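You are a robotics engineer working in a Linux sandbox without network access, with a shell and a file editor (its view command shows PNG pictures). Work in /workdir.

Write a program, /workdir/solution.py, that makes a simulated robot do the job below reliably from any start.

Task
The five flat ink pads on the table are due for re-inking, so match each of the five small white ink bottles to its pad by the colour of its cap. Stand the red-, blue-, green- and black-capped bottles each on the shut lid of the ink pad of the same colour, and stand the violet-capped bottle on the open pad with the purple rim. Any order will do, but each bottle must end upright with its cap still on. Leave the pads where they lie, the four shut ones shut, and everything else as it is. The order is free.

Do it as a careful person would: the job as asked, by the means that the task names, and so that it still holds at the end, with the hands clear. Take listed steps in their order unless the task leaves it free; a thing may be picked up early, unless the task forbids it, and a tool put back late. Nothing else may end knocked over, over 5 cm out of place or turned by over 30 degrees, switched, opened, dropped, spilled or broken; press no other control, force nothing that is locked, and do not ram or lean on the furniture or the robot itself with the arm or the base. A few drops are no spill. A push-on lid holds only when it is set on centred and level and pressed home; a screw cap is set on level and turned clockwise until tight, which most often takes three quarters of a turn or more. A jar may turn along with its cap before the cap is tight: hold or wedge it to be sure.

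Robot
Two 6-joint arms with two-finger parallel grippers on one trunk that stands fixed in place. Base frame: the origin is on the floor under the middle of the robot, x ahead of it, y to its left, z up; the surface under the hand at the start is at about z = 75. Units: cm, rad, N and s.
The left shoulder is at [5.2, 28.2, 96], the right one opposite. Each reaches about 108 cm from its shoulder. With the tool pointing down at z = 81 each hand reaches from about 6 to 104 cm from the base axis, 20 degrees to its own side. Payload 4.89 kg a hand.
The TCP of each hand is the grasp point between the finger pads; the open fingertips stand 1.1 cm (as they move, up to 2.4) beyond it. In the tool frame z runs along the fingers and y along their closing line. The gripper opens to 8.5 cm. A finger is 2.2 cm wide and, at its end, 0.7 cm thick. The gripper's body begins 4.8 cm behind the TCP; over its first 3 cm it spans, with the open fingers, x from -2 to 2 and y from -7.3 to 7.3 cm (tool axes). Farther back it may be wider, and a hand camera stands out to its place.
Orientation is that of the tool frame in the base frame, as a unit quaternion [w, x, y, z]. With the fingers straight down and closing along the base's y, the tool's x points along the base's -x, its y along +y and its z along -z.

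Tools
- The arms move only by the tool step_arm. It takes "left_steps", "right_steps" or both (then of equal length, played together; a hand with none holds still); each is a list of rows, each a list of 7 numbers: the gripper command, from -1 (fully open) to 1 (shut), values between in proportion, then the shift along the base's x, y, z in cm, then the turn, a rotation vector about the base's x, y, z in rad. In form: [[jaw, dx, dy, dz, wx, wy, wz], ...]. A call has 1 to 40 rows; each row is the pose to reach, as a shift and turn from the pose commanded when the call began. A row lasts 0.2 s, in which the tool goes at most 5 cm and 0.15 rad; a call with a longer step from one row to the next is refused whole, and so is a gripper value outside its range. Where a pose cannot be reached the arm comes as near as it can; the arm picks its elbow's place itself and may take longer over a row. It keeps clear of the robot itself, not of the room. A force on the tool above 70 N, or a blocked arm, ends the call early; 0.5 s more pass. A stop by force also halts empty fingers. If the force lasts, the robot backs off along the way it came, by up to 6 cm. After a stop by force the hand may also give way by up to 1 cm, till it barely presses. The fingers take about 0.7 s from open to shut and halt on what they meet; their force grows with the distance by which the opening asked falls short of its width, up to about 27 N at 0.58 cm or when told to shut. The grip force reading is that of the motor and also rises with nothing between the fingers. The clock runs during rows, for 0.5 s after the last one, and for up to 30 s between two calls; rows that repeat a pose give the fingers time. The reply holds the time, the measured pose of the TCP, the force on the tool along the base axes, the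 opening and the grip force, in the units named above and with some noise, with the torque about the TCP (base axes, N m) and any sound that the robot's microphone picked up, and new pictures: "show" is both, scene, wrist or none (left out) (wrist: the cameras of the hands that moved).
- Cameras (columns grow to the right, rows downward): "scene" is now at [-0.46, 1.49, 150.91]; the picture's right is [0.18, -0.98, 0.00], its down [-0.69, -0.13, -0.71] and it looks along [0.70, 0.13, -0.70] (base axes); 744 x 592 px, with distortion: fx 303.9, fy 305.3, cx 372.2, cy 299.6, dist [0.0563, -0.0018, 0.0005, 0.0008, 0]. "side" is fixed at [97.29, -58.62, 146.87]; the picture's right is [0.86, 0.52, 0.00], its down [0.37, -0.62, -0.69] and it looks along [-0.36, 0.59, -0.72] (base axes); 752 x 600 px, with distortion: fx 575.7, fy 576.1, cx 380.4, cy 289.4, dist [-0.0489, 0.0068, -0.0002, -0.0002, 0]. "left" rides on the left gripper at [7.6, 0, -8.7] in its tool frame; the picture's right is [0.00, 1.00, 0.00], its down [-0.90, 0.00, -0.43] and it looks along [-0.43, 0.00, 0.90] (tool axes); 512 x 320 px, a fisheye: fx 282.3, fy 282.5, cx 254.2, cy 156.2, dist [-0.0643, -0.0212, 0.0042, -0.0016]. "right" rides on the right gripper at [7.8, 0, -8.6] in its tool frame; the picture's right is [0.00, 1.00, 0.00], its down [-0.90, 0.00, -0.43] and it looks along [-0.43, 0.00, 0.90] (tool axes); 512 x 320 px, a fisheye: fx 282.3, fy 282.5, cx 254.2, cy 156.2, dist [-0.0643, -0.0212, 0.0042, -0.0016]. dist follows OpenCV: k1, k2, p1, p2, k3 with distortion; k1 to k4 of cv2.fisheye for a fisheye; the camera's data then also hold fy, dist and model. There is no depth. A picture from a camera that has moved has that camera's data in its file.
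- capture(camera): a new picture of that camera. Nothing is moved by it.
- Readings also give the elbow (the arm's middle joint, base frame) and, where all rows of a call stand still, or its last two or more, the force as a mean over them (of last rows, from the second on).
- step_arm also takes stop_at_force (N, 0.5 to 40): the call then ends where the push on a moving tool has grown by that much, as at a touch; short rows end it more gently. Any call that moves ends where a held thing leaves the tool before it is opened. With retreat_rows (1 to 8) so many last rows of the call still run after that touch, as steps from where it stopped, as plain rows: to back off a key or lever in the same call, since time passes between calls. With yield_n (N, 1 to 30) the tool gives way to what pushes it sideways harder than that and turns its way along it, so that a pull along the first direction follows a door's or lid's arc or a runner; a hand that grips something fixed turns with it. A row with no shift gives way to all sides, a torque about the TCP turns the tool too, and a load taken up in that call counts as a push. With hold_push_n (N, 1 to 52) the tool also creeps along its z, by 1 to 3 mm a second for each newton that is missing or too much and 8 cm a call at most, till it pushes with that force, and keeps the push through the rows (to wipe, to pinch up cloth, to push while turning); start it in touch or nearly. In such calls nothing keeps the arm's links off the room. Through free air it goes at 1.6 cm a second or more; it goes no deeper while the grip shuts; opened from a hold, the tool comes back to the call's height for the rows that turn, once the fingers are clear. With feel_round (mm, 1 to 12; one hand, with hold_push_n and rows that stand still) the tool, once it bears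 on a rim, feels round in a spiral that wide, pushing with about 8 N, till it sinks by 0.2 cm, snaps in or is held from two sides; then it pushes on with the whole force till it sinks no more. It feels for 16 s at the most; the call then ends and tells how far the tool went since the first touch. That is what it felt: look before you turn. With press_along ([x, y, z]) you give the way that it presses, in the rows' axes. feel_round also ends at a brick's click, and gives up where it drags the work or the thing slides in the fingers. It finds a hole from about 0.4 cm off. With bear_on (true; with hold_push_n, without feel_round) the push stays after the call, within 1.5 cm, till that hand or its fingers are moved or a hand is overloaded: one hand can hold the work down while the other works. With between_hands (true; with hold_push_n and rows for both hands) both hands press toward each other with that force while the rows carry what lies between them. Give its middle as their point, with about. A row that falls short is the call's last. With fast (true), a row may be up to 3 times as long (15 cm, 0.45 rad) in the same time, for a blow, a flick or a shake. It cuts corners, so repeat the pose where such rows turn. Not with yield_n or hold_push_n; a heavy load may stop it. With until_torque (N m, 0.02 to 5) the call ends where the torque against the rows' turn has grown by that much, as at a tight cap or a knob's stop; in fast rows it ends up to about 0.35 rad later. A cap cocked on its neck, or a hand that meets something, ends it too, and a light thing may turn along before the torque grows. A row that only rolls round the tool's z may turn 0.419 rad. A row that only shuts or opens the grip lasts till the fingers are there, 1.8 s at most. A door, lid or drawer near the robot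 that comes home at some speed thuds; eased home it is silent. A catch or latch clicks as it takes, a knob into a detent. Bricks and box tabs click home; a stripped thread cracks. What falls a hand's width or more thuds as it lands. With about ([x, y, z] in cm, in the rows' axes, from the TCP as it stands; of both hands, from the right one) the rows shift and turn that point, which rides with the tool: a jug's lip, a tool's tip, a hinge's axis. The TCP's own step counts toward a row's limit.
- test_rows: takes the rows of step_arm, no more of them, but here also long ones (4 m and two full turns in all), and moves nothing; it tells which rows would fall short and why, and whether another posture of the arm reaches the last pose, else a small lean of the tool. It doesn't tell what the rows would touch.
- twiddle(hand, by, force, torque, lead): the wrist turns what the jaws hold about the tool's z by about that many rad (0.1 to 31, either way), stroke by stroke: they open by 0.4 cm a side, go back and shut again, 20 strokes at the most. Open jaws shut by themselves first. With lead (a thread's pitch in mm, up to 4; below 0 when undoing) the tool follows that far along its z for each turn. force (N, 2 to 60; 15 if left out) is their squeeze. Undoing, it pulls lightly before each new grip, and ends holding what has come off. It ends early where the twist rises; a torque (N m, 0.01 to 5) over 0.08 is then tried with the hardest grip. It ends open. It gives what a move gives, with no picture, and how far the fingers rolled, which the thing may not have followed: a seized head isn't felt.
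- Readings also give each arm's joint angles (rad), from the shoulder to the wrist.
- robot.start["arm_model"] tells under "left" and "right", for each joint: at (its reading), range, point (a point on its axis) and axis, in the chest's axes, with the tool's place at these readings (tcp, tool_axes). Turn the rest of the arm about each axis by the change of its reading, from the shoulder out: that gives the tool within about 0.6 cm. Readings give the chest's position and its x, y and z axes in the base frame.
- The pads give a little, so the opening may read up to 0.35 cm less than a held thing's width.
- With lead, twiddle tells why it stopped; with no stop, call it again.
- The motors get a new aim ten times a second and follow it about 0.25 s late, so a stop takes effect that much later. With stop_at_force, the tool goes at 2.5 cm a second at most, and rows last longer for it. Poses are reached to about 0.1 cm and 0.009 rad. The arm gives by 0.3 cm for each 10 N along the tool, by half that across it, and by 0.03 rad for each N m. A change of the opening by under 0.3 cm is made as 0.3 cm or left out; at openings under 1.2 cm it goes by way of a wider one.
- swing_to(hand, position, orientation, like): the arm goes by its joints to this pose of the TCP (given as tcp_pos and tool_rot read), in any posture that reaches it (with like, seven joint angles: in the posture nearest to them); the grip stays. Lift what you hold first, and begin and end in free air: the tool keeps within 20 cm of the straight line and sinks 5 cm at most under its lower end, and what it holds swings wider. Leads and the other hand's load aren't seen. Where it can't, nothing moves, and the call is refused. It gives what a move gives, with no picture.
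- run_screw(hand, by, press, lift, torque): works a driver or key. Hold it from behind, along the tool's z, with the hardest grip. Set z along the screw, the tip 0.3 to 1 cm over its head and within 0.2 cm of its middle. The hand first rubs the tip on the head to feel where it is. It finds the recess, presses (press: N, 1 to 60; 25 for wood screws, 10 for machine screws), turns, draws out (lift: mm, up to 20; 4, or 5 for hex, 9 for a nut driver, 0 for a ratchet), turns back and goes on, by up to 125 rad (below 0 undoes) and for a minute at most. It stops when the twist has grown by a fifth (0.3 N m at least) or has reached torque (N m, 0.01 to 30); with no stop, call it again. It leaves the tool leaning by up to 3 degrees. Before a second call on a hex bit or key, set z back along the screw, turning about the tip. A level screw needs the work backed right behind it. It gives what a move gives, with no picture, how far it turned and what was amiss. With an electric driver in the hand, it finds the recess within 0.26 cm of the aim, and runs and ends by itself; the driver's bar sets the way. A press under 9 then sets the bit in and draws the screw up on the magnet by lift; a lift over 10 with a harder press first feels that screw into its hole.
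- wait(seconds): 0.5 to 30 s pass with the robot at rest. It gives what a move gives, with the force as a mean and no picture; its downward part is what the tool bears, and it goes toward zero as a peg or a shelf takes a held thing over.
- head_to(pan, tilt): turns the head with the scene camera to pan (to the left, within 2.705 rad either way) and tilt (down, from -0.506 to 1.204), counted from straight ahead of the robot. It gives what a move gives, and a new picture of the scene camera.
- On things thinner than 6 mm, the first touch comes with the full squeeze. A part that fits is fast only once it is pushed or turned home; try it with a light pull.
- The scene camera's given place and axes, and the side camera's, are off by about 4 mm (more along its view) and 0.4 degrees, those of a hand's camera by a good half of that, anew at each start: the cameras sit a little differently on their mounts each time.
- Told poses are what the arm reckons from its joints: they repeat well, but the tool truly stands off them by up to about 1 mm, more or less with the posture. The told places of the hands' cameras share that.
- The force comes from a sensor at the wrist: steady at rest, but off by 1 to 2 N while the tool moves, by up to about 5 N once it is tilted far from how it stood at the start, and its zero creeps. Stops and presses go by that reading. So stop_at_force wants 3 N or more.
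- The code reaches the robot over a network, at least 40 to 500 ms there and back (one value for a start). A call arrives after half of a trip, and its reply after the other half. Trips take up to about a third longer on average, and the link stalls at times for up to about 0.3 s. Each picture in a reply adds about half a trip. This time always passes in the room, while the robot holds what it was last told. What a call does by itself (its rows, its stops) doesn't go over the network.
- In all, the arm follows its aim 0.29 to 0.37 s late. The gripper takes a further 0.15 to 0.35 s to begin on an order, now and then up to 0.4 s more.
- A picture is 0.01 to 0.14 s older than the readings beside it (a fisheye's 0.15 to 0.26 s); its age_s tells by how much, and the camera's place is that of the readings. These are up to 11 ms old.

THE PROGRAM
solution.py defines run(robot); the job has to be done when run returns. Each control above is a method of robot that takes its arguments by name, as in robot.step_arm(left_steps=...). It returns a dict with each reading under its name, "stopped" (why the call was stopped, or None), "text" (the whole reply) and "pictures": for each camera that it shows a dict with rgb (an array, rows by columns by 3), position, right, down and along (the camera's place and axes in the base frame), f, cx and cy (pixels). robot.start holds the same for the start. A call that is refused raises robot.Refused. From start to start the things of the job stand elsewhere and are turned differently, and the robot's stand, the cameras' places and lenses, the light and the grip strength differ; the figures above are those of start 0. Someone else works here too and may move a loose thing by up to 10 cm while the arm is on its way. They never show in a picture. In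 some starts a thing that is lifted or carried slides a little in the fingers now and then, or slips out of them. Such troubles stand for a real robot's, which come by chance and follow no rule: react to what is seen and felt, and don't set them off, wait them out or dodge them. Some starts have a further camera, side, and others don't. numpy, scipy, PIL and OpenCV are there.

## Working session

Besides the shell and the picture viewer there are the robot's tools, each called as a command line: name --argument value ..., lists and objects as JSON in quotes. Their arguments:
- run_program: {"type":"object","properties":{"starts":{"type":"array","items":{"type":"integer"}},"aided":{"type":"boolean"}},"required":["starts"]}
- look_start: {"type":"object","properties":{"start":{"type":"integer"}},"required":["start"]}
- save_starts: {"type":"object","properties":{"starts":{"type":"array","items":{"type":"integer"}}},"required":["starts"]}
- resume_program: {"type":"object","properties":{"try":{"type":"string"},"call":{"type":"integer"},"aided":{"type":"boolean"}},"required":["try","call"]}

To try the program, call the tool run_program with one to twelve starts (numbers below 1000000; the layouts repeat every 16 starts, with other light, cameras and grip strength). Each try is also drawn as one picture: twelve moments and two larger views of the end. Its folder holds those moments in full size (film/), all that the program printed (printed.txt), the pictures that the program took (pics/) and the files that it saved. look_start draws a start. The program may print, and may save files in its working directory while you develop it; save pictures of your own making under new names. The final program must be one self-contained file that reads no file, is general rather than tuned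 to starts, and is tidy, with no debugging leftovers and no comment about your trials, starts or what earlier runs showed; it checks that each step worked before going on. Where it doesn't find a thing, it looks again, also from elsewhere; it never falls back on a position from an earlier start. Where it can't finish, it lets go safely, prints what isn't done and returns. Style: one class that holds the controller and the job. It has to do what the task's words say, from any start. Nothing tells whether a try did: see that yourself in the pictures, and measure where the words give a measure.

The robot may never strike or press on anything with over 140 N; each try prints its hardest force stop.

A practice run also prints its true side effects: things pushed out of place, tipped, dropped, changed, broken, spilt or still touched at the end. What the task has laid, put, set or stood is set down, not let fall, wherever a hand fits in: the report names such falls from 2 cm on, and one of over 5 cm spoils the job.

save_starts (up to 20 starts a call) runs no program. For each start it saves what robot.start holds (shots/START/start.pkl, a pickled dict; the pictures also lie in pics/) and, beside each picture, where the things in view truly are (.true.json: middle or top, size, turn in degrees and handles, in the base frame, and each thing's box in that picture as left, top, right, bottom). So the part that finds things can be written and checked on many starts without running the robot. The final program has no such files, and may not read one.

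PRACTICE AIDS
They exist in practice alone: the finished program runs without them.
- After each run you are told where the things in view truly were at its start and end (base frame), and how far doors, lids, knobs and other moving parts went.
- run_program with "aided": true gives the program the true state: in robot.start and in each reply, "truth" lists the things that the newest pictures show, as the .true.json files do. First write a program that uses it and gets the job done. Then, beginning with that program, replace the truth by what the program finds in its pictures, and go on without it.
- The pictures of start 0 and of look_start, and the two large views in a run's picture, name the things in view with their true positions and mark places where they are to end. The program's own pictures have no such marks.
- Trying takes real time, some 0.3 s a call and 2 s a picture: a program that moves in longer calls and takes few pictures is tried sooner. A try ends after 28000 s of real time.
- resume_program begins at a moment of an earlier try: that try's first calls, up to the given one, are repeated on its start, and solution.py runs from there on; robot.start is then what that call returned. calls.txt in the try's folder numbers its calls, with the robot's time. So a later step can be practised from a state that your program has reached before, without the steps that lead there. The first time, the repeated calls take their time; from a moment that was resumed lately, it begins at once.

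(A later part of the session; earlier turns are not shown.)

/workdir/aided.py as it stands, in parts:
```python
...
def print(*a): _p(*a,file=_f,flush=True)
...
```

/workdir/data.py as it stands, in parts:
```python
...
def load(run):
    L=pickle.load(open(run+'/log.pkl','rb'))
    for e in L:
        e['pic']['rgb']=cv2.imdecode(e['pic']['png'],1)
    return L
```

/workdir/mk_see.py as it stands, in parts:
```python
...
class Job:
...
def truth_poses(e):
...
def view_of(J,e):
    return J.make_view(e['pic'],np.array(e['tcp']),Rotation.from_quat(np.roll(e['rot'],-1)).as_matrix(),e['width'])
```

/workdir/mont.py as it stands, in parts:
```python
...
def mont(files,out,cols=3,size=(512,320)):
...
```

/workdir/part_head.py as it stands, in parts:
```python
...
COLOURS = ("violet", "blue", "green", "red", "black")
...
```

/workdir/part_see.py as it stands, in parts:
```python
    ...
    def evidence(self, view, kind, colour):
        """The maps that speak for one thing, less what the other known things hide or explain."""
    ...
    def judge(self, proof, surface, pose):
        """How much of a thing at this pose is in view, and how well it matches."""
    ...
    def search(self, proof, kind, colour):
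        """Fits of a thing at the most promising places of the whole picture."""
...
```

View /workdir/v/a.png

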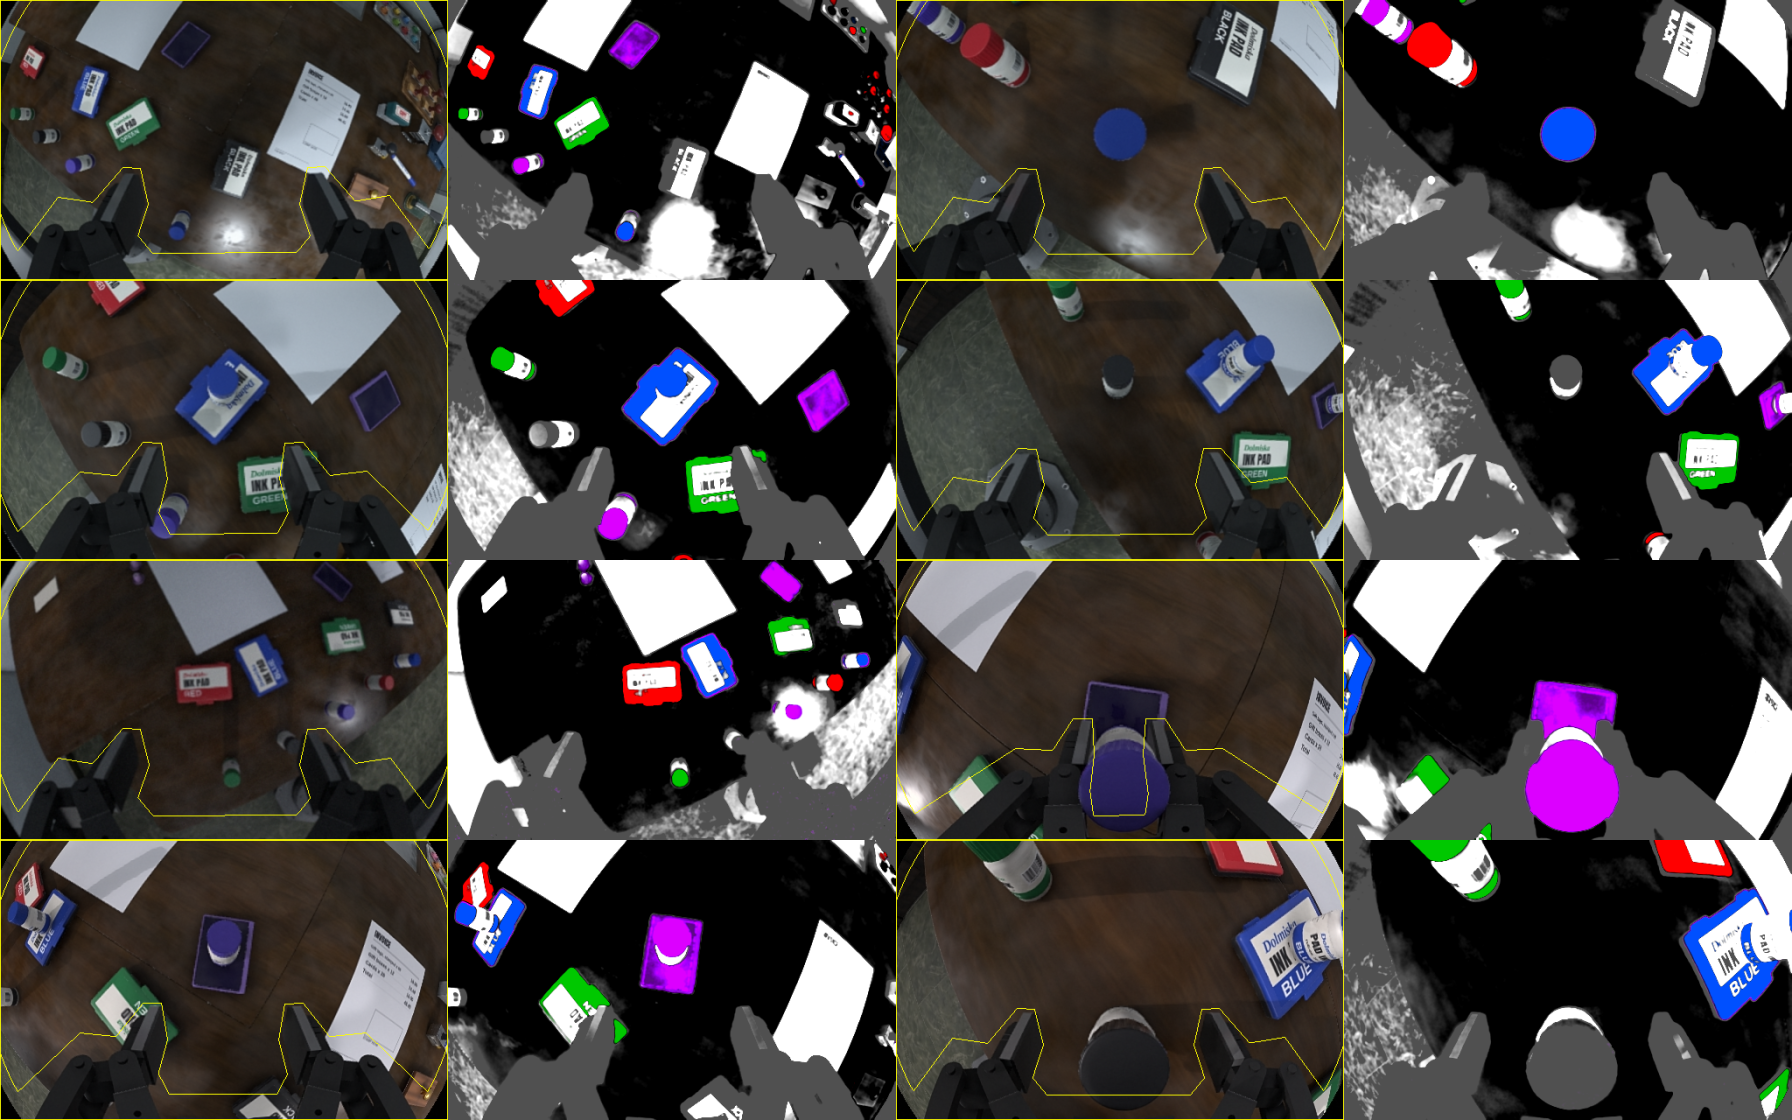

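```bash
cd /workdir && ls && cat part_head.py && cat part_see.py
```

```text
aided.py
data.py
dump.py
geo.py
mk_see.py
mont.py
part_head.py
part_see.py
pics
rows.pkl
runs
shots
solution.py
start0
stats.py
t1.py
tmpl.py
v
"""Stand each of five ink bottles on the ink pad that has the colour of its cap.

Things are found in the hand cameras' pictures by fitting their coloured surfaces.
A thing's pose is [x, y, z, yaw, tilt] of its middle.  A hand's pose is
[x, y, z, turn, lean]: the fingers always close along a level line, `turn` is the angle
between the camera's side of the hand and the direction away from the arm's base, and
`lean` tips the fingers toward the camera's side.  Units: cm, rad, N.
"""
from itertools import product
from types import SimpleNamespace

import cv2
import numpy as np
from scipy.sparse.csgraph import dijkstra
from scipy.spatial.transform import Rotation

COLOURS = ("violet", "blue", "green", "red", "black")
HUES = {"red": 6.0, "violet": 77.0, "blue": 117.0, "green": -152.0}
WHITE, INK, PRINT = range(3)

TABLE = 75.0
AREA = ((36.0, 114.0), (-62.0, 62.0))
BOTTLE_RADIUS, BOTTLE_HALF = 1.5, 4.4
BOTTLE_BANDS = ((0.0, 0.8, WHITE), (0.8, 1.9, INK), (1.9, 6.2, WHITE), (6.2, 8.8, INK))
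CAP_RADIUS = 1.38
SHUT_PAD, OPEN_PAD = (5.2, 3.4, 0.85), (4.3, 3.0, 0.65)
UP = np.array([0.0, 0.0, 1.0])
    # ------------------------------------------------------------------ shapes

    @staticmethod
    def surface(rows):
        """Sample points (place, normal, area, paint, part), in an order that mixes the parts."""
        rows = np.random.default_rng(0).permutation(np.array(rows, np.float32))
        return SimpleNamespace(points=rows[:, :3].T, normals=rows[:, 3:6].T, area=rows[:, 6],
                               paint=rows[:, 7].astype(int), part=rows[:, 8].astype(int))

    @classmethod
    def bottle_surface(cls):
        rows, around = [], 24
        for low, high, paint in BOTTLE_BANDS:
            radius = CAP_RADIUS if high == BOTTLE_BANDS[-1][1] else BOTTLE_RADIUS
            rings = round((high - low) / 0.35)
            step = (high - low) / rings
            for ring, k in product(range(rings), range(around)):
                angle = 2 * np.pi * (k + 0.38 * ring) / around
                x, y, z = np.cos(angle), np.sin(angle), low + (ring + 0.5) * step - BOTTLE_HALF
                rows.append([radius * x, radius * y, z, x, y, 0,
                             step * 2 * np.pi * radius / around, paint, paint])
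        for end, radius, paint in ((1, CAP_RADIUS, INK), (-1, BOTTLE_RADIUS, WHITE)):
            for k in range(80):
                r, angle = radius * np.sqrt((k + 0.5) / 80), 2.39996 * k
                rows.append([r * np.cos(angle), r * np.sin(angle), end * BOTTLE_HALF, 0, 0, end,
                             np.pi * radius ** 2 / 80, paint, paint])
        return cls.surface(rows)

    @classmethod
    def pad_surface(cls, half, labelled):
        rows, step = [], 0.4
        for x, y in product(*(np.arange(step / 2 - h, h, step) for h in half[:2])):
            paint, part = INK, int(x > 0)
            if labelled:
                if -3.8 < x < 1.1 and (1.0 < y < 2.2 or -2.4 < y < -1.0):
                    continue
                if -3.8 < x < 1.1 and -0.6 < y < 0.9:
                    paint, part = PRINT, 3
                elif abs(x) < 4.45 and -1.0 < y < 2.75:
                    paint, part = WHITE, 2
                else:
                    part = int(y > -1.0)
            rows.append([x, y, half[2], 0, 0, 1, step ** 2, paint, part])
        return cls.surface(rows)

    @staticmethod
    def half_size(colour):
        return np.array(OPEN_PAD if colour == "violet" else SHUT_PAD)

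    @staticmethod
    def frames(poses):
        """The axes (as columns) of things at these poses."""
        poses = np.asarray(poses)
        (cy, ct), (sy, st) = (np.moveaxis(f(poses[..., 3:5]), -1, 0) for f in (np.cos, np.sin))
        return np.stack([cy * ct, -sy, cy * st, sy * ct, cy, sy * st, -st, 0 * st, ct],
                        -1).reshape(*poses.shape[:-1], 3, 3)

    def pad_distance(self, colour, xy):
        """How far these places lie outside a pad's outline (below zero: inside)."""
        pad = self.pads[colour]
        over = np.abs((xy - pad[:2]) @ self.frames(pad)[:2, :2]) - self.half_size(colour)[:2]
        return np.linalg.norm(np.maximum(over, 0), axis=-1) + np.minimum(over.max(-1), 0)

    def ground(self, xy):
        """The height of what a bottle would rest on at these places."""
        height = np.full(np.shape(xy)[:-1], TABLE)
        for colour in self.pads:
            top = TABLE + 2 * self.half_size(colour)[2]
            height = np.where(self.pad_distance(colour, xy) < 0, top, height)
        return height

    # ------------------------------------------------------------------ pictures

    @staticmethod
    def ramp(value, zero, one):
        return np.clip((value - zero) / (one - zero), 0, 1)

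    @staticmethod
    def pixels(view, x, y, z):
        """Column and row of points that are given in a fisheye camera's axes."""
        r = np.sqrt(x * x + y * y) + 1e-6
        angle = np.minimum(np.arctan2(r, z), 1.3)
        square = angle * angle
        k1, k2, k3, k4 = view.dist
        scale = angle * (1 + square * (k1 + square * (k2 + square * (k3 + square * k4)))) / r
        return view.cx + view.fx * x * scale, view.cy + view.fy * y * scale

    def blot(self, view, mask, points, value=1):
        """Fill the outline of a convex body in a picture-sized mask."""
        local = (np.reshape(points, (-1, 3)) - view.place) @ view.axes.T
        if local[:, 2].min() > 0.5:
            outline = np.column_stack(self.pixels(view, *local.T)).round().astype(np.int32)
            cv2.fillConvexPoly(mask, cv2.convexHull(outline), value)

    def blot_bottle(self, view, mask, pose):
        ring = np.linspace(0, 2 * np.pi, 12, endpoint=False)
        local = [[1.6 * np.cos(a), 1.6 * np.sin(a), z] for a in ring for z in (-BOTTLE_HALF, BOTTLE_HALF)]
        self.blot(view, mask, pose[:3] + local @ self.frames(pose).T)

    def make_view(self, picture, tcp, tool, opening):
        """A hand camera's picture as maps from -1 (not this paint) to 1 (this paint)."""
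        rgb = cv2.GaussianBlur(picture["rgb"].astype(np.float32), (0, 0), 0.8)
        palest = rgb.min(2)
        white = np.median(rgb[palest >= np.percentile(palest, 98.5)], axis=0)
        rgb = rgb / (np.clip(white.mean(), 150, 215) * np.clip(white / white.mean(), 0.93, 1.07)) + 0.03
        redness, blueness = np.log(rgb[..., 0] / rgb[..., 1]), np.log(rgb[..., 2] / rgb[..., 1])
        light = np.log(rgb.mean(2))
        chroma, hue = np.hypot(redness, blueness), np.degrees(np.arctan2(blueness, redness))

        def hued(centre, width, pale, full):
            off = np.abs((hue - centre + 180) % 360 - 180)
            return self.ramp(off, width + 6, width - 6) * self.ramp(chroma, pale, full)

        pale = self.ramp(light, -1.0, -0.7) * self.ramp(chroma, 0.45, 0.25)
        maps = {colour: hued(centre, 20, 0.3, 0.55) for colour, centre in HUES.items()}
        maps["felt"] = hued(72, 28, 0.1, 0.25)
        maps["black"] = (self.ramp(light, -0.6, -0.9) * self.ramp(redness - blueness, 0.32, 0.14)
                         * self.ramp(chroma, 0.35, 0.2))
        maps["white"] = pale
        nearby = cv2.dilate(light, np.ones((15, 15), np.uint8))
        maps["print"] = cv2.GaussianBlur(self.ramp(nearby - light, 0.1, 0.5), (0, 0), 1.5)
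        view = SimpleNamespace(
            place=np.array(picture["position"], np.float32),
            axes=np.array([picture[k] for k in ("right", "down", "along")], np.float32),
            fx=picture["f"], fy=picture["fy"], cx=picture["cx"], cy=picture["cy"],
            dist=[float(k) for k in picture["dist"]],
            maps={name: (2 * m - 1).astype(np.float32) for name, m in maps.items()})
        hidden = np.ones(light.shape, np.uint8)
        cv2.circle(hidden, (round(view.cx), round(view.cy)), round(0.95 * view.fx), 0, -1)
        hidden[[0, -1]] = hidden[:, [0, -1]] = 1
        for box in self.hand_boxes(opening):
            self.blot(view, hidden, tcp + box @ tool.T)
        view.hidden = hidden
        return view

    @staticmethod
    def fingertip(opening):
        """How far the fingertips stand beyond the TCP."""
        return 2.4 - 1.3 * (opening / 8.5) ** 2

    def hand_boxes(self, opening):
        """Corners of the fingers, their links and the palm, in the tool's axes."""
        tip, gap = self.fingertip(opening), opening / 2

        def slab(x, inner, outer, z):
            return list(product((-x, x), (inner, outer), (z,)))

        finger = slab(1.2, gap - 0.1, gap + 0.9, tip + 0.1) + slab(1.2, gap - 0.1, gap + 1.6, tip - 3.9)
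        links = slab(2.0, gap - 0.2, gap + 2.6, tip - 3.7) + slab(2.0, 0.5, 7.3, -6.5)
        boxes = [np.array(box) * [1, side, 1] for box in (finger, links) for side in (1, -1)]
        return boxes + [np.array(slab(2.0, -4, 4, -5.0) + slab(2.0, -4, 4, -7.0))]

    def evidence(self, view, kind, colour):
        """The maps that speak for one thing, less what the other known things hide or explain."""
        ink = "felt" if (kind, colour) == ("pad", "violet") else colour
        maps = np.stack([view.maps[name] for name in ("white", ink, "print")])
        hidden, explained = view.hidden.copy(), np.zeros(maps.shape, np.uint8)
        own = self.bottles.get(colour) if kind == "bottle" else None
        for other, pose in self.bottles.items():
            if kind == "pad" or other != colour:
                behind = own is not None and (np.linalg.norm(own[:3] - view.place)
                                              < np.linalg.norm(pose[:3] - view.place))
                for mask in explained if behind else [hidden]:
                    self.blot_bottle(view, mask, pose)
        for other, pose in self.pads.items() if kind == "bottle" else ():
            half, frame = self.half_size(other), self.frames(pose)
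            body = pose[:3] + np.array(list(product(*zip(-half - 0.3, half + 0.3)))) @ frame.T
            label = pose[:3] + np.array(list(product((-4.6, 4.6), (-1.1, 2.9), half[2:]))) @ frame.T
            if other == colour:
                self.blot(view, explained[INK], body)
            if other != "violet":
                self.blot(view, explained[WHITE], label)
                if other == colour != "black":
                    self.blot(view, explained[INK], pose[:3] + 0.9 * (label - pose[:3]), 0)
        seen = (1 - hidden).astype(np.float32)
        credit = seen * (1 - explained)
        return SimpleNamespace(view=view, match=maps * seen, gain=np.minimum(maps * seen, credit),
                               seen=seen, credit=credit)

    def sample(self, view, surface, poses, count=None):
        """For each pose and surface point: its area as the camera sees it, and its pixel."""
        poses = np.asarray(poses, np.float32)
        frames = view.axes @ self.frames(poses)
        points = frames @ surface.points[:, :count] + ((poses[:, :3] - view.place) @ view.axes.T)[..., None]
        facing = -(frames @ surface.normals[:, :count] * points).sum(1) / np.sqrt((points * points).sum(1))
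        height, width = view.hidden.shape
        u, v = self.pixels(view, points[:, 0], points[:, 1], points[:, 2])
        pixel = np.clip(v + 0.5, 0, height - 1).astype(int) * width + np.clip(u + 0.5, 0, width - 1).astype(int)
        return surface.area[:count] * np.maximum(facing, 0), pixel

    def gain(self, proofs, surface, poses, count=None):
        """The share of a thing's visible surface that the pictures bear out, for each pose."""
        total = 0
        for proof in proofs:
            weight, pixel = self.sample(proof.view, surface, poses, count)
            value = proof.gain.ravel()[pixel + surface.paint[:count] * proof.seen.size]
            total = total + (weight * value).sum(1) / (weight.sum(1) + 1e-6)
        return total / len(proofs)

    def judge(self, proof, surface, pose):
        """How much of a thing at this pose is in view, and how well it matches."""
        (weight,), (pixel,) = self.sample(proof.view, surface, [pose])
        index = pixel + surface.paint * proof.seen.size
        seen, credit = weight * proof.seen.ravel()[pixel], weight * proof.credit.ravel()[index]
        match, area = weight * proof.match.ravel()[index], weight @ proof.gain.ravel()[index]
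        parts = [surface.part == k for k in np.unique(surface.part)]
        parts = [match[p].sum() / seen[p].sum() for p in parts if seen[p].sum() > 0.1 * weight.sum()]
        total = weight.sum() + 1e-6
        return SimpleNamespace(pose=pose, seen=seen.sum() / total, area=area, gain=area / total,
                               fit=area / max(credit.sum(), 0.25 * total), worst=min(parts, default=-1.0),
                               white=seen[surface.paint == WHITE].sum() / total,
                               range=np.linalg.norm(pose[:3] - proof.view.place))

    def refine(self, proofs, surface, pose, steps):
        """Climb to the best pose nearby; `steps` is zero for what stays as it is."""
        moves = np.array(list(product(*((0, -s, s) if s else (0,) for s in steps))))
        for scale in (1.0, 0.5, 0.25, 0.12):
            for _ in range(5):
                best = self.gain(proofs, surface, pose + scale * moves).argmax()
                if best == 0:
                    break
                pose = pose + scale * moves[best]
        return pose

    def settle(self, proof, kind, colour, pose):
        """Refine a pose in one picture, keeping the thing on what it rests on."""
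        surface = self.surfaces[kind, colour]
        standing = kind == "bottle" and pose[4] == 0
        steps = [0.6, 0.6, 0, 0 if standing else 0.12, 0]
        pose = self.refine([proof], surface, pose, steps)
        if standing and abs(self.ground(pose[:2]) + BOTTLE_HALF - pose[2]) > 0.1:
            pose = np.array([*pose[:2], self.ground(pose[:2]) + BOTTLE_HALF, 0, 0])
            pose = self.refine([proof], surface, pose, steps)
        return self.judge(proof, surface, pose)

    def search(self, proof, kind, colour):
        """Fits of a thing at the most promising places of the whole picture."""
        view, surface = proof.view, self.surfaces[kind, colour]
        grid = np.stack(np.meshgrid(*(np.arange(*span, 1.0) for span in AREA)), -1).reshape(-1, 2)
        cue = np.clip(proof.gain[WHITE if colour == "black" else INK], 0, 1)
        cue = cv2.blur(cue, (3, 3)) > 0.5
        if not cue.any():
            return []
        gap = cv2.distanceTransform((~cue).astype(np.uint8), cv2.DIST_L2, 3)
        if kind == "pad":
            families = [(TABLE + self.half_size(colour)[2], 0, 16 if colour == "violet" else 32)]
        else:
            floor = self.ground(grid)
            families = [(floor + BOTTLE_HALF, 0, 1), (floor + BOTTLE_RADIUS, np.pi / 2, 20)]
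        fits = []
        for height, tilt, turns in families:
            places = np.column_stack([grid, np.broadcast_to(height, len(grid))])
            local = (places - view.place) @ view.axes.T
            u, v = (p.round().astype(int) for p in self.pixels(view, *local.T))
            distance = np.linalg.norm(local, axis=1)
            near = (u >= 0) & (u < gap.shape[1]) & (v >= 0) & (v < gap.shape[0]) & (distance < 75)
            near[near] = gap[v[near], u[near]] < 3.0 * view.fx / distance[near]
            if not near.any():
                continue
            step = 2 * np.pi / (32 if kind == "pad" else turns)
            poses = np.vstack([np.column_stack([places[near], np.tile([k * step, tilt], (near.sum(), 1))])
                               for k in range(turns)])
            for count, keep in ((24, 3000), (120, 200), (None, 200)):
                poses = poses[np.argsort(-self.gain([proof], surface, poses, count))[:keep]]
            for _ in range(3):
                if len(poses):
                    fits.append(self.settle(proof, kind, colour, poses[0]))
                    poses = poses[np.linalg.norm(poses[:, :2] - poses[0, :2], axis=1) > 3]
        return fits
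```

```bash
cd /workdir && cat aided.py && cat mk_see.py && cat data.py && cat t1.py && cat mont.py && nproc && free -g
```

```text
import numpy as np, pickle
from scipy.spatial.transform import Rotation as Rot
from scipy.sparse.csgraph import dijkstra
_f=open('out.txt','w'); _p=print
def print(*a): _p(*a,file=_f,flush=True)
def route(a,b,obs):
    g=np.array([(x,y) for x in np.arange(54,100,3.) for y in np.arange(-40,44,3.)])
    N=np.vstack([a,b,g]); A=N[:,None]; D=N[None]-A; L=np.linalg.norm(D,axis=2)
    cost=L+1
    for o in obs:
        t=np.clip(((o-A)*D).sum(2)/np.maximum(L**2,1e-9),0,1); d=np.linalg.norm(A+t[...,None]*D-o,axis=2)
        cost=cost+np.maximum(0,9-d)**3*0.3
    _,pr=dijkstra(cost,indices=0,return_predecessors=True); i=1; out=[]
    while i!=0: out.append(N[i]); i=pr[i]
    return out[::-1]
def orient(yaw, lean):
    d=np.array([np.cos(yaw),np.sin(yaw),0.]); up=np.array([0,0,1.])
    z=np.sin(lean)*d-np.cos(lean)*up; x=np.cos(lean)*d+np.sin(lean)*up
    return np.column_stack([x,np.cross(z,x),z])
BASE={'left':np.array([6,42.]),'right':np.array([6,-42.])}
class C:
    def __init__(s,robot):
        s.r=robot; s.last=robot.start; s.log=[]
        s.pose={h:np.array([*s.last[h+'_tcp_pos'],np.pi,0]) for h in BASE}
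        s.jaw={'left':-1,'right':-1}
        T=s.last['truth']
        B=sorted([t for t in T if t['name']=='roll-on pad ink'],key=lambda t:t['centre'][1])
        P=sorted([t for t in T if t['name']=='hinged ink pad'],key=lambda t:t['centre'][1])
        s.B=dict(zip(['blue','red','violet','black','green'],B)); s.P=dict(zip(['black','green','blue','red'],P))
        s.P['violet']=[t for t in T if t['name']=='stamp pad'][0]
        s.held=None
    def track(s,r,h,tag):
        from scipy.optimize import linear_sum_assignment as lsa
        for D,names in((s.B,['roll-on pad ink']),(s.P,['hinged ink pad','stamp pad'])):
            L=[t for t in r['truth'] if t['name'] in names]; K=list(D)
            if not L: continue
            def dist(k,t):
                d=np.linalg.norm(np.subtract(D[k]['centre'],t['centre']))
                if D is s.B and k==s.held: d=min(d,np.linalg.norm(s.pose[h][:3]-t['centre']))
                return np.sqrt(d)+(100 if D[k]['name']!=t['name'] else 0)
            i,j=lsa(np.array([[dist(k,t) for t in L] for k in K]))
            for a,b in zip(i,j):
                k=K[a];t=L[b]
                if not(D is s.B and k==s.held) and np.linalg.norm(np.subtract(D[k]['centre'],t['centre']))>0.5: print('  !!MOVED',k,t['name'],D[k]['centre'],'->',t['centre'],t['tilt'],'at',tag,r.get('time_s'),np.round(s.pose[h],1))
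                D[k]=t
                if D is s.B and k==s.held: print('   held',tag,r.get('time_s'),np.round(np.subtract(t['centre'],r[h+'_tcp_pos']),2),'tilt',t['tilt'],'w',r[h+'_grip_width'],'z',r[h+'_tcp_pos'][2])
        for c,p in r.get('pictures',{}).items():
            import cv2
            q={k:v for k,v in p.items() if k!='rgb'}; q['png']=cv2.imencode('.png',p['rgb'])[1]
            s.log.append(dict(cam=c,pic=q,tag=tag,held=s.held,B=dict(s.B),P=dict(s.P),truth=r['truth'],jaw=s.jaw.get(c),tcp=r.get(c+'_tcp_pos'),rot=r.get(c+'_tool_rot'),width=r.get(c+'_grip_width')))
    def move(s,h,pose,tag,jaw=None,speed=3,**k):
        if jaw is not None: s.jaw[h]=jaw
        a=s.pose[h]; b=np.array(pose,float); d=b-a
        n=int(max(np.linalg.norm(d[:3])/speed,np.hypot(d[3],d[4])/0.12))+1
        R0=orient(*a[3:])
        rows=[[s.jaw[h],*(d[:3]*t),*Rot.from_matrix(orient(*(a+d*t)[3:])@R0.T).as_rotvec()] for t in np.arange(1,n+1)/n]
        rows=[[float(v) for v in r] for r in rows+rows[-1:]]
        r=s.last=s.r.step_arm(**{h+'_steps':rows},**k)
        s.pose[h]=b
        if r['stopped']:
            t=np.clip((np.array(r[h+'_tcp_pos'])-a[:3])@d[:3]/max(d[:3]@d[:3],1e-9),0,1); s.pose[h]=a+d*t; s.pose[h][:3]=r[h+'_tcp_pos']
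            print('  stopped',tag,r['stopped'],np.round(s.pose[h],2))
        e=np.linalg.norm(np.array(r[h+'_tcp_pos'])-s.pose[h][:3])
        if e>0.3: print('  SHORT',tag,e,r['text'].split('head pan')[1])
        extra=r['text'].split('head pan')[1].split('\n')[1:]
        extra=[x for x in extra if not x.startswith('stopped')]
        if extra: print('  text',tag,extra)
        s.track(r,h,tag)
        return r
    def yaw(s,h,p):
        b=np.arctan2(p[1]-BASE[h][1],p[0]-BASE[h][0])
        return b+0.2 if h=='right' else 2*np.pi+b-0.2
    def go(s,h,pose,tag,**k):
        while True:
            r=s.move(h,pose,tag,**k)
            if not r['stopped']: return r
    def park(s,h): s.go(h,[38,55 if h=='left' else -55,108,0.3 if h=='right' else 2*np.pi-0.3,0],'park')
def run(robot):
    c=C(robot); L=0.5
    try:
        c.go('right',[72,-22,112,c.yaw('right',[72,-22]),0.4],'survey',show='wrist')
        c.go('left',[72,22,112,c.yaw('left',[72,22]),0.4],'survey',show='wrist')
        cur=None
        for k,h in [('blue','right'),('violet','right'),('black','right'),('red','left'),('green','left')]:
            print('==',k,h)
            if h!=cur: c.park('left' if h=='right' else 'right'); cur=h
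            for att in range(3):
                if c.B[k]['tilt']>10: print('LYING',c.B[k]); break
                for back in (16,7):
                    b=np.array(c.B[k]['centre'])+[0,0,0.1]; y=c.yaw(h,b); z=orient(y,L)[:,2]
                    c.go(h,[*(b-back*z),y,L],f'pre{back}',jaw=-1,show='wrist')
                if np.linalg.norm(np.array(c.B[k]['centre'])-b)>0.5:
                    c.go(h,[*(b-16*z),y,L],'back'); continue
                c.move(h,[*b,y,L],'down',stop_at_force=5,show='wrist')
                c.held=k
                r=c.move(h,[*b,y,L],'grip',jaw=1)
                def lost(r): return r[h+'_grip_width']<2.3
                for dz in (6.7,):
                    r=c.move(h,[*(b+[0,0,dz]),y,L],f'lift{dz}',show='wrist')
                    if lost(r) or r['stopped']: break
                if not (lost(r) or r['stopped']):
                    p=np.array(c.P[k]['centre']); y=c.yaw(h,p); d=np.array([np.cos(y),np.sin(y),0])
                    W=route(b[:2],(p-4*d)[:2],[np.array(t['centre'][:2]) for kk,t in c.B.items() if kk!=k])
                    for i,w in enumerate(W):
                        r=c.move(h,[*w,86,c.yaw(h,w),L],'carry',speed=2.5,**({'show':'wrist'} if i==len(W)-1 else {}))
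                        if lost(r) or r['stopped']: break
                if not (lost(r) or r['stopped']):
                    p=np.array(c.P[k]['centre'])
                    r=c.move(h,[*p[:2],86,y,L],'over',show='wrist')
                if lost(r) or r['stopped']:
                    print('LOST',r['text'].split('head pan')[1]); robot.wait(seconds=2)
                    q=c.pose[h].copy(); q[2]=100
                    c.go(h,q,'lostup',jaw=-1,show='both'); c.held=None
                    print(c.B[k])
                    for off in ([-4,0],[-14,6]):
                        q=np.array(c.B[k]['centre'][:2])+off
                        c.go(h,[*q,98,c.yaw(h,q),0.45],'lostlook',show='wrist')
                    continue
                r=c.move(h,[*p[:2],79.5,y,L],'set',speed=0.25,stop_at_force=3,show='wrist')
                c.move(h,c.pose[h],'open',jaw=-0.5)
                c.held=None
                z=orient(y,L)[:,2]
                c.go(h,[*(c.pose[h][:3]-14*z),y,L],'retreat',show='wrist')
                break
        c.go('left',[72,22,112,c.yaw('left',[72,22]),0.4],'final',show='wrist',jaw=-1)
        c.go('right',[72,-22,112,c.yaw('right',[72,-22]),0.4],'final',show='wrist',jaw=-1)
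        for k in c.B: print('END',k,np.round(np.subtract(c.B[k]['centre'],c.P[k]['centre']),1),c.B[k]['tilt'])
    finally:
        pickle.dump(c.log,open('log.pkl','wb'))
src=open('/workdir/part_head.py').read()+'''
class Job:
    def __init__(self):
        self.pads,self.bottles={},{}
        bottle=self.bottle_surface()
        self.surfaces={("bottle",c):bottle for c in COLOURS}
        self.surfaces.update({("pad",c):self.pad_surface(self.half_size(c),c!="violet") for c in COLOURS})
'''+open('/workdir/part_see.py').read()
exec(compile(src,'see','exec'))
def truth_poses(e):
    P={k:np.array([*t['centre'][:2],TABLE+Job.half_size(k)[2],np.radians(t['yaw']),0]) for k,t in e['P'].items()}
    B={}
    caps=[np.array(t['centre']) for t in e['truth'] if t['name']=='ink bottle cap']
    for k,t in e['B'].items():
        c=np.array(t['centre'])
        if t['tilt']<10: B[k]=np.array([*c[:2],c[2]+0.2,0,0])
        else:
            cc=[q for q in caps if np.linalg.norm(q-c)<4]
            a=(cc[0]-c) if cc else np.array([np.cos(np.radians(t['yaw']-90)),np.sin(np.radians(t['yaw']-90)),0]); a/=np.linalg.norm(a)
            B[k]=np.array([*(c+0.2*a),np.arctan2(a[1],a[0]),np.arccos(a[2])])
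    return P,B
def view_of(J,e):
    return J.make_view(e['pic'],np.array(e['tcp']),Rotation.from_quat(np.roll(e['rot'],-1)).as_matrix(),e['width'])
import pickle, glob, cv2, numpy as np
def load(run):
    L=pickle.load(open(run+'/log.pkl','rb'))
    for e in L:
        e['pic']['rgb']=cv2.imdecode(e['pic']['png'],1)
    return L
from mk_see import *; from data import *; from mont import mont
J=Job(); ims=[]
for run,idx in(('runs/004_start8',(0,3,9,18)),('runs/003_start2',(1,16,17,20))):
    L=[e for e in load(run) if e['cam']!='scene']
    for i in idx:
        e=L[i]; v=view_of(J,e)
        col={'red':(0,0,255),'green':(0,200,0),'blue':(255,80,0),'violet':(255,0,160),'felt':(90,0,60),'black':(80,80,80),'white':(255,255,255)}
        m=sum(((v.maps[k]+1)/2)[...,None]*np.array(c) for k,c in col.items()); m=np.clip(m,0,255).astype(np.uint8)
        im=e['pic']['rgb'][...,::-1].copy()
        cs,_=cv2.findContours(v.hidden,cv2.RETR_LIST,cv2.CHAIN_APPROX_NONE); cv2.drawContours(im,cs,-1,(0,255,255),1)
        ims+=[im,m]
mont(ims,'v/a.png',4,(448,280))
import cv2, numpy as np, sys, os
def mont(files,out,cols=3,size=(512,320)):
    ims=[]
    for f in files:
        im=cv2.imread(f) if isinstance(f,str) else f
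        im=cv2.resize(im,size,interpolation=cv2.INTER_AREA if im.shape[1]>size[0] else cv2.INTER_CUBIC)
        if isinstance(f,str): cv2.putText(im,'/'.join(f.split('/')[-3::2]),(3,12),0,0.4,(0,255,255))
        ims.append(im)
    while len(ims)%cols: ims.append(np.zeros_like(ims[0]))
    cv2.imwrite(out,np.vstack([np.hstack(ims[i:i+cols]) for i in range(0,len(ims),cols)]))
if __name__=='__main__':
    mont(sys.argv[3:],sys.argv[1],int(sys.argv[2]))
2
               total        used        free      shared  buff/cache   available
Mem:               3           0           3           0           0           3
Swap:              0           0           0
```

```bash
cd /workdir && cat > t2.py <<'E'
from mk_see import *; from data import *
import time,glob,pickle,sys
J=Job(); out=[]
runs=sorted(glob.glob('runs/003_*'))+sorted(glob.glob('runs/004_*'))
for run in runs[int(sys.argv[1])::2]:
    L=[e for e in load(run) if e['cam']!='scene']
    for i,e in enumerate(L):
        if e['tag'] not in('survey','pre16','pre7','final','lostlook','retreat'): continue
        if e['tag'] in('pre16','pre7','retreat') and i%3: continue
        v=view_of(J,e); P,B=truth_poses(e)
        for kind,T in(('pad',P),('bottle',B)):
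            for c in COLOURS:
                J.pads={} if kind=='pad' else P; J.bottles={}
                t=time.process_time()
                pr=J.evidence(v,kind,c); fits=J.search(pr,kind,c)
                t=time.process_time()-t
                tr=J.judge(pr,J.surfaces[kind,c],T[c])
                out.append(dict(run=run,i=i,tag=e['tag'],kind=kind,c=c,t=t,truth=vars(tr),fits=[vars(f) for f in fits]))
pickle.dump(out,open(f'v/t2_{sys.argv[1]}.pkl','wb'))
E
export OMP_NUM_THREADS=1 OPENBLAS_NUM_THREADS=1; time (python t2.py 0 & python t2.py 1; wait)
```

```text
real	0m34.893s
user	1m4.885s
sys	0m2.980s
```

```bash
cd /workdir && cat > t3.py <<'E'
import pickle,numpy as np,matplotlib
matplotlib.use('Agg'); import matplotlib.pyplot as plt
O=pickle.load(open('v/t2_0.pkl','rb'))+pickle.load(open('v/t2_1.pkl','rb'))
print(len(O),np.mean([o['t'] for o in O]),np.max([o['t'] for o in O]))
fig,ax=plt.subplots(2,5,figsize=(20,9))
for a,kind in enumerate(('pad','bottle')):
  for b,c in enumerate(("violet","blue","green","red","black")):
    X=[];miss=0;tot=0;err=[]
    for o in O:
        if o['kind']!=kind or o['c']!=c: continue
        ok=False
        for f in o['fits']:
            e=np.linalg.norm(f['pose'][:2]-o['truth']['pose'][:2]); good=e<2 and abs(f['pose'][4]-o['truth']['pose'][4])<0.3
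            X.append((f['seen'],f['fit'],good,e<5)); 
            if good and f['seen']>0.7 and f['fit']>0.5: err.append(e); 
            ok|=good
        if o['truth']['seen']>0.7 and o['truth']['range']<60: tot+=1; miss+=not ok
    X=np.array(X,float)
    ax[a,b].scatter(X[:,0],X[:,1],c=np.where(X[:,2],'g',np.where(X[:,3],'orange','r')),s=6); ax[a,b].set_title(f'{kind} {c}'); ax[a,b].set_ylim(-0.2,1.05)
    print(kind,c,'missed',miss,'of',tot,'err',np.percentile(err,[50,90,100]).round(2))
plt.tight_layout(); plt.savefig('v/a.png',dpi=80)
E
python t3.py
```

```text
Traceback (most recent call last):
  File "/workdir/t3.py", line 1, in <module>
    import pickle,numpy as np,matplotlib
ModuleNotFoundError: No module named 'matplotlib'
```

View /workdir/v/a.png

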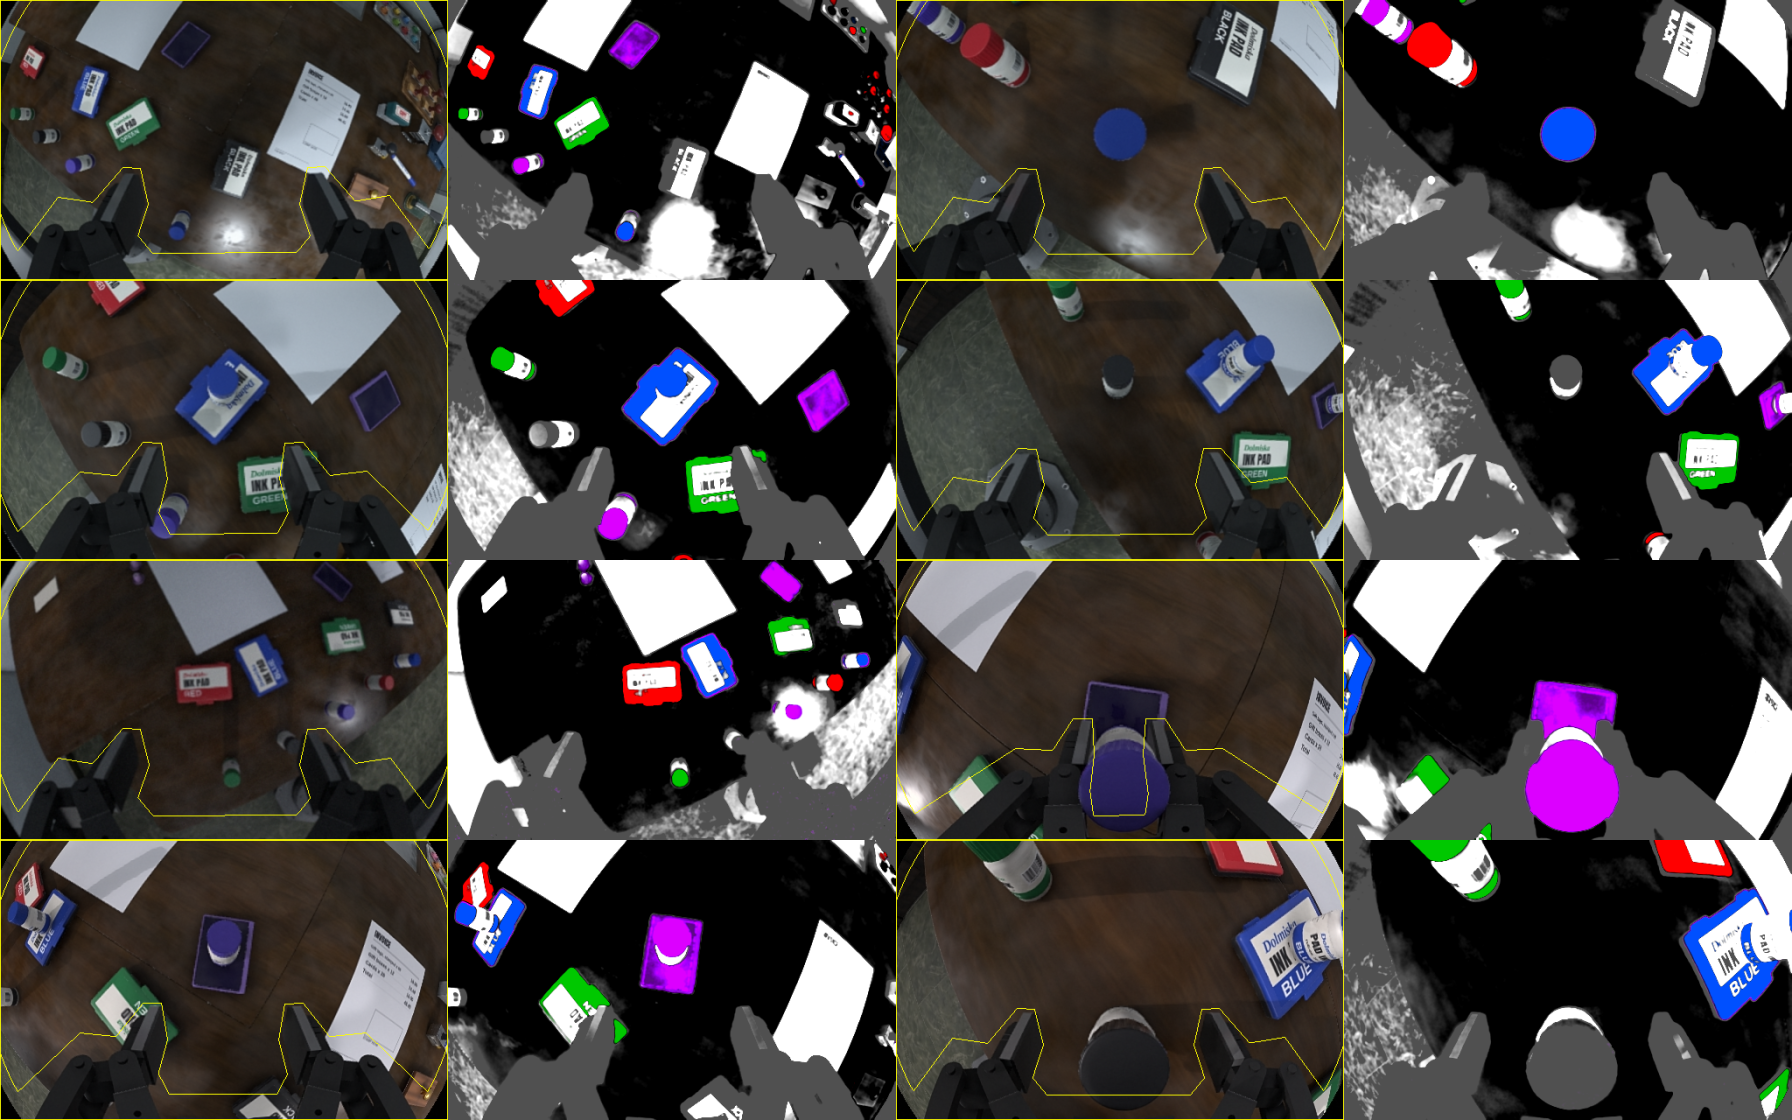

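```bash
cd /workdir && cat > t3.py <<'E'
import pickle,numpy as np,cv2,sys
from mont import mont
O=pickle.load(open('v/t2_0.pkl','rb'))+pickle.load(open('v/t2_1.pkl','rb'))
print(len(O),np.mean([o['t'] for o in O]),np.max([o['t'] for o in O]))
ims=[]; kx,ky=(sys.argv[1:3] or ('seen','fit'))
for a,kind in enumerate(('pad','bottle')):
  for b,c in enumerate(("violet","blue","green","red","black")):
    miss=0;tot=0;err=[]; im=np.full((360,360,3),255,np.uint8)
    for k in range(11): cv2.line(im,(10+34*k,0),(10+34*k,360),(225,)*3); cv2.line(im,(0,10+34*k),(360,10+34*k),(225,)*3)
    cv2.putText(im,f'{kind} {c}',(12,25),0,0.5,0)
    for o in O:
        if o['kind']!=kind or o['c']!=c: continue
        ok=False
        for f in o['fits']:
            e=np.linalg.norm(f['pose'][:2]-o['truth']['pose'][:2]); good=e<2 and abs(f['pose'][4]-o['truth']['pose'][4])<0.3
            cv2.circle(im,(int(10+340*f[kx]),int(350-340*max(f[ky],0))),2,(0,160,0) if good else (0,190,255) if e<5 else (0,0,255),-1)
            if good and f['seen']>0.7 and f['fit']>0.5: err.append(e); 
            ok|=good
        if o['truth']['seen']>0.7 and o['truth']['range']<60: tot+=1; miss+=not ok
    ims.append(im)
    print(kind,c,'missed',miss,'of',tot,'err',np.percentile(err,[50,90,100]).round(2))
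mont(ims,'v/a.png',5,(360,360))
E
python t3.py
```

```text
1480 0.04069573764391892 0.20836425000000003
pad violet missed 2 of 69 err [0.9  1.63 1.97]
pad blue missed 0 of 121 err [0.36 0.76 1.09]
pad green missed 0 of 100 err [0.4  0.84 1.15]
pad red missed 0 of 59 err [0.32 0.82 1.93]
pad black missed 1 of 48 err [0.45 1.13 1.72]
bottle violet missed 3 of 72 err [0.4  0.79 1.21]
bottle blue missed 0 of 118 err [0.28 0.64 0.93]
bottle green missed 0 of 87 err [0.29 0.59 1.02]
bottle red missed 0 of 93 err [0.28 0.61 1.43]
bottle black missed 27 of 77 err [0.24 0.61 1.1 ]
```

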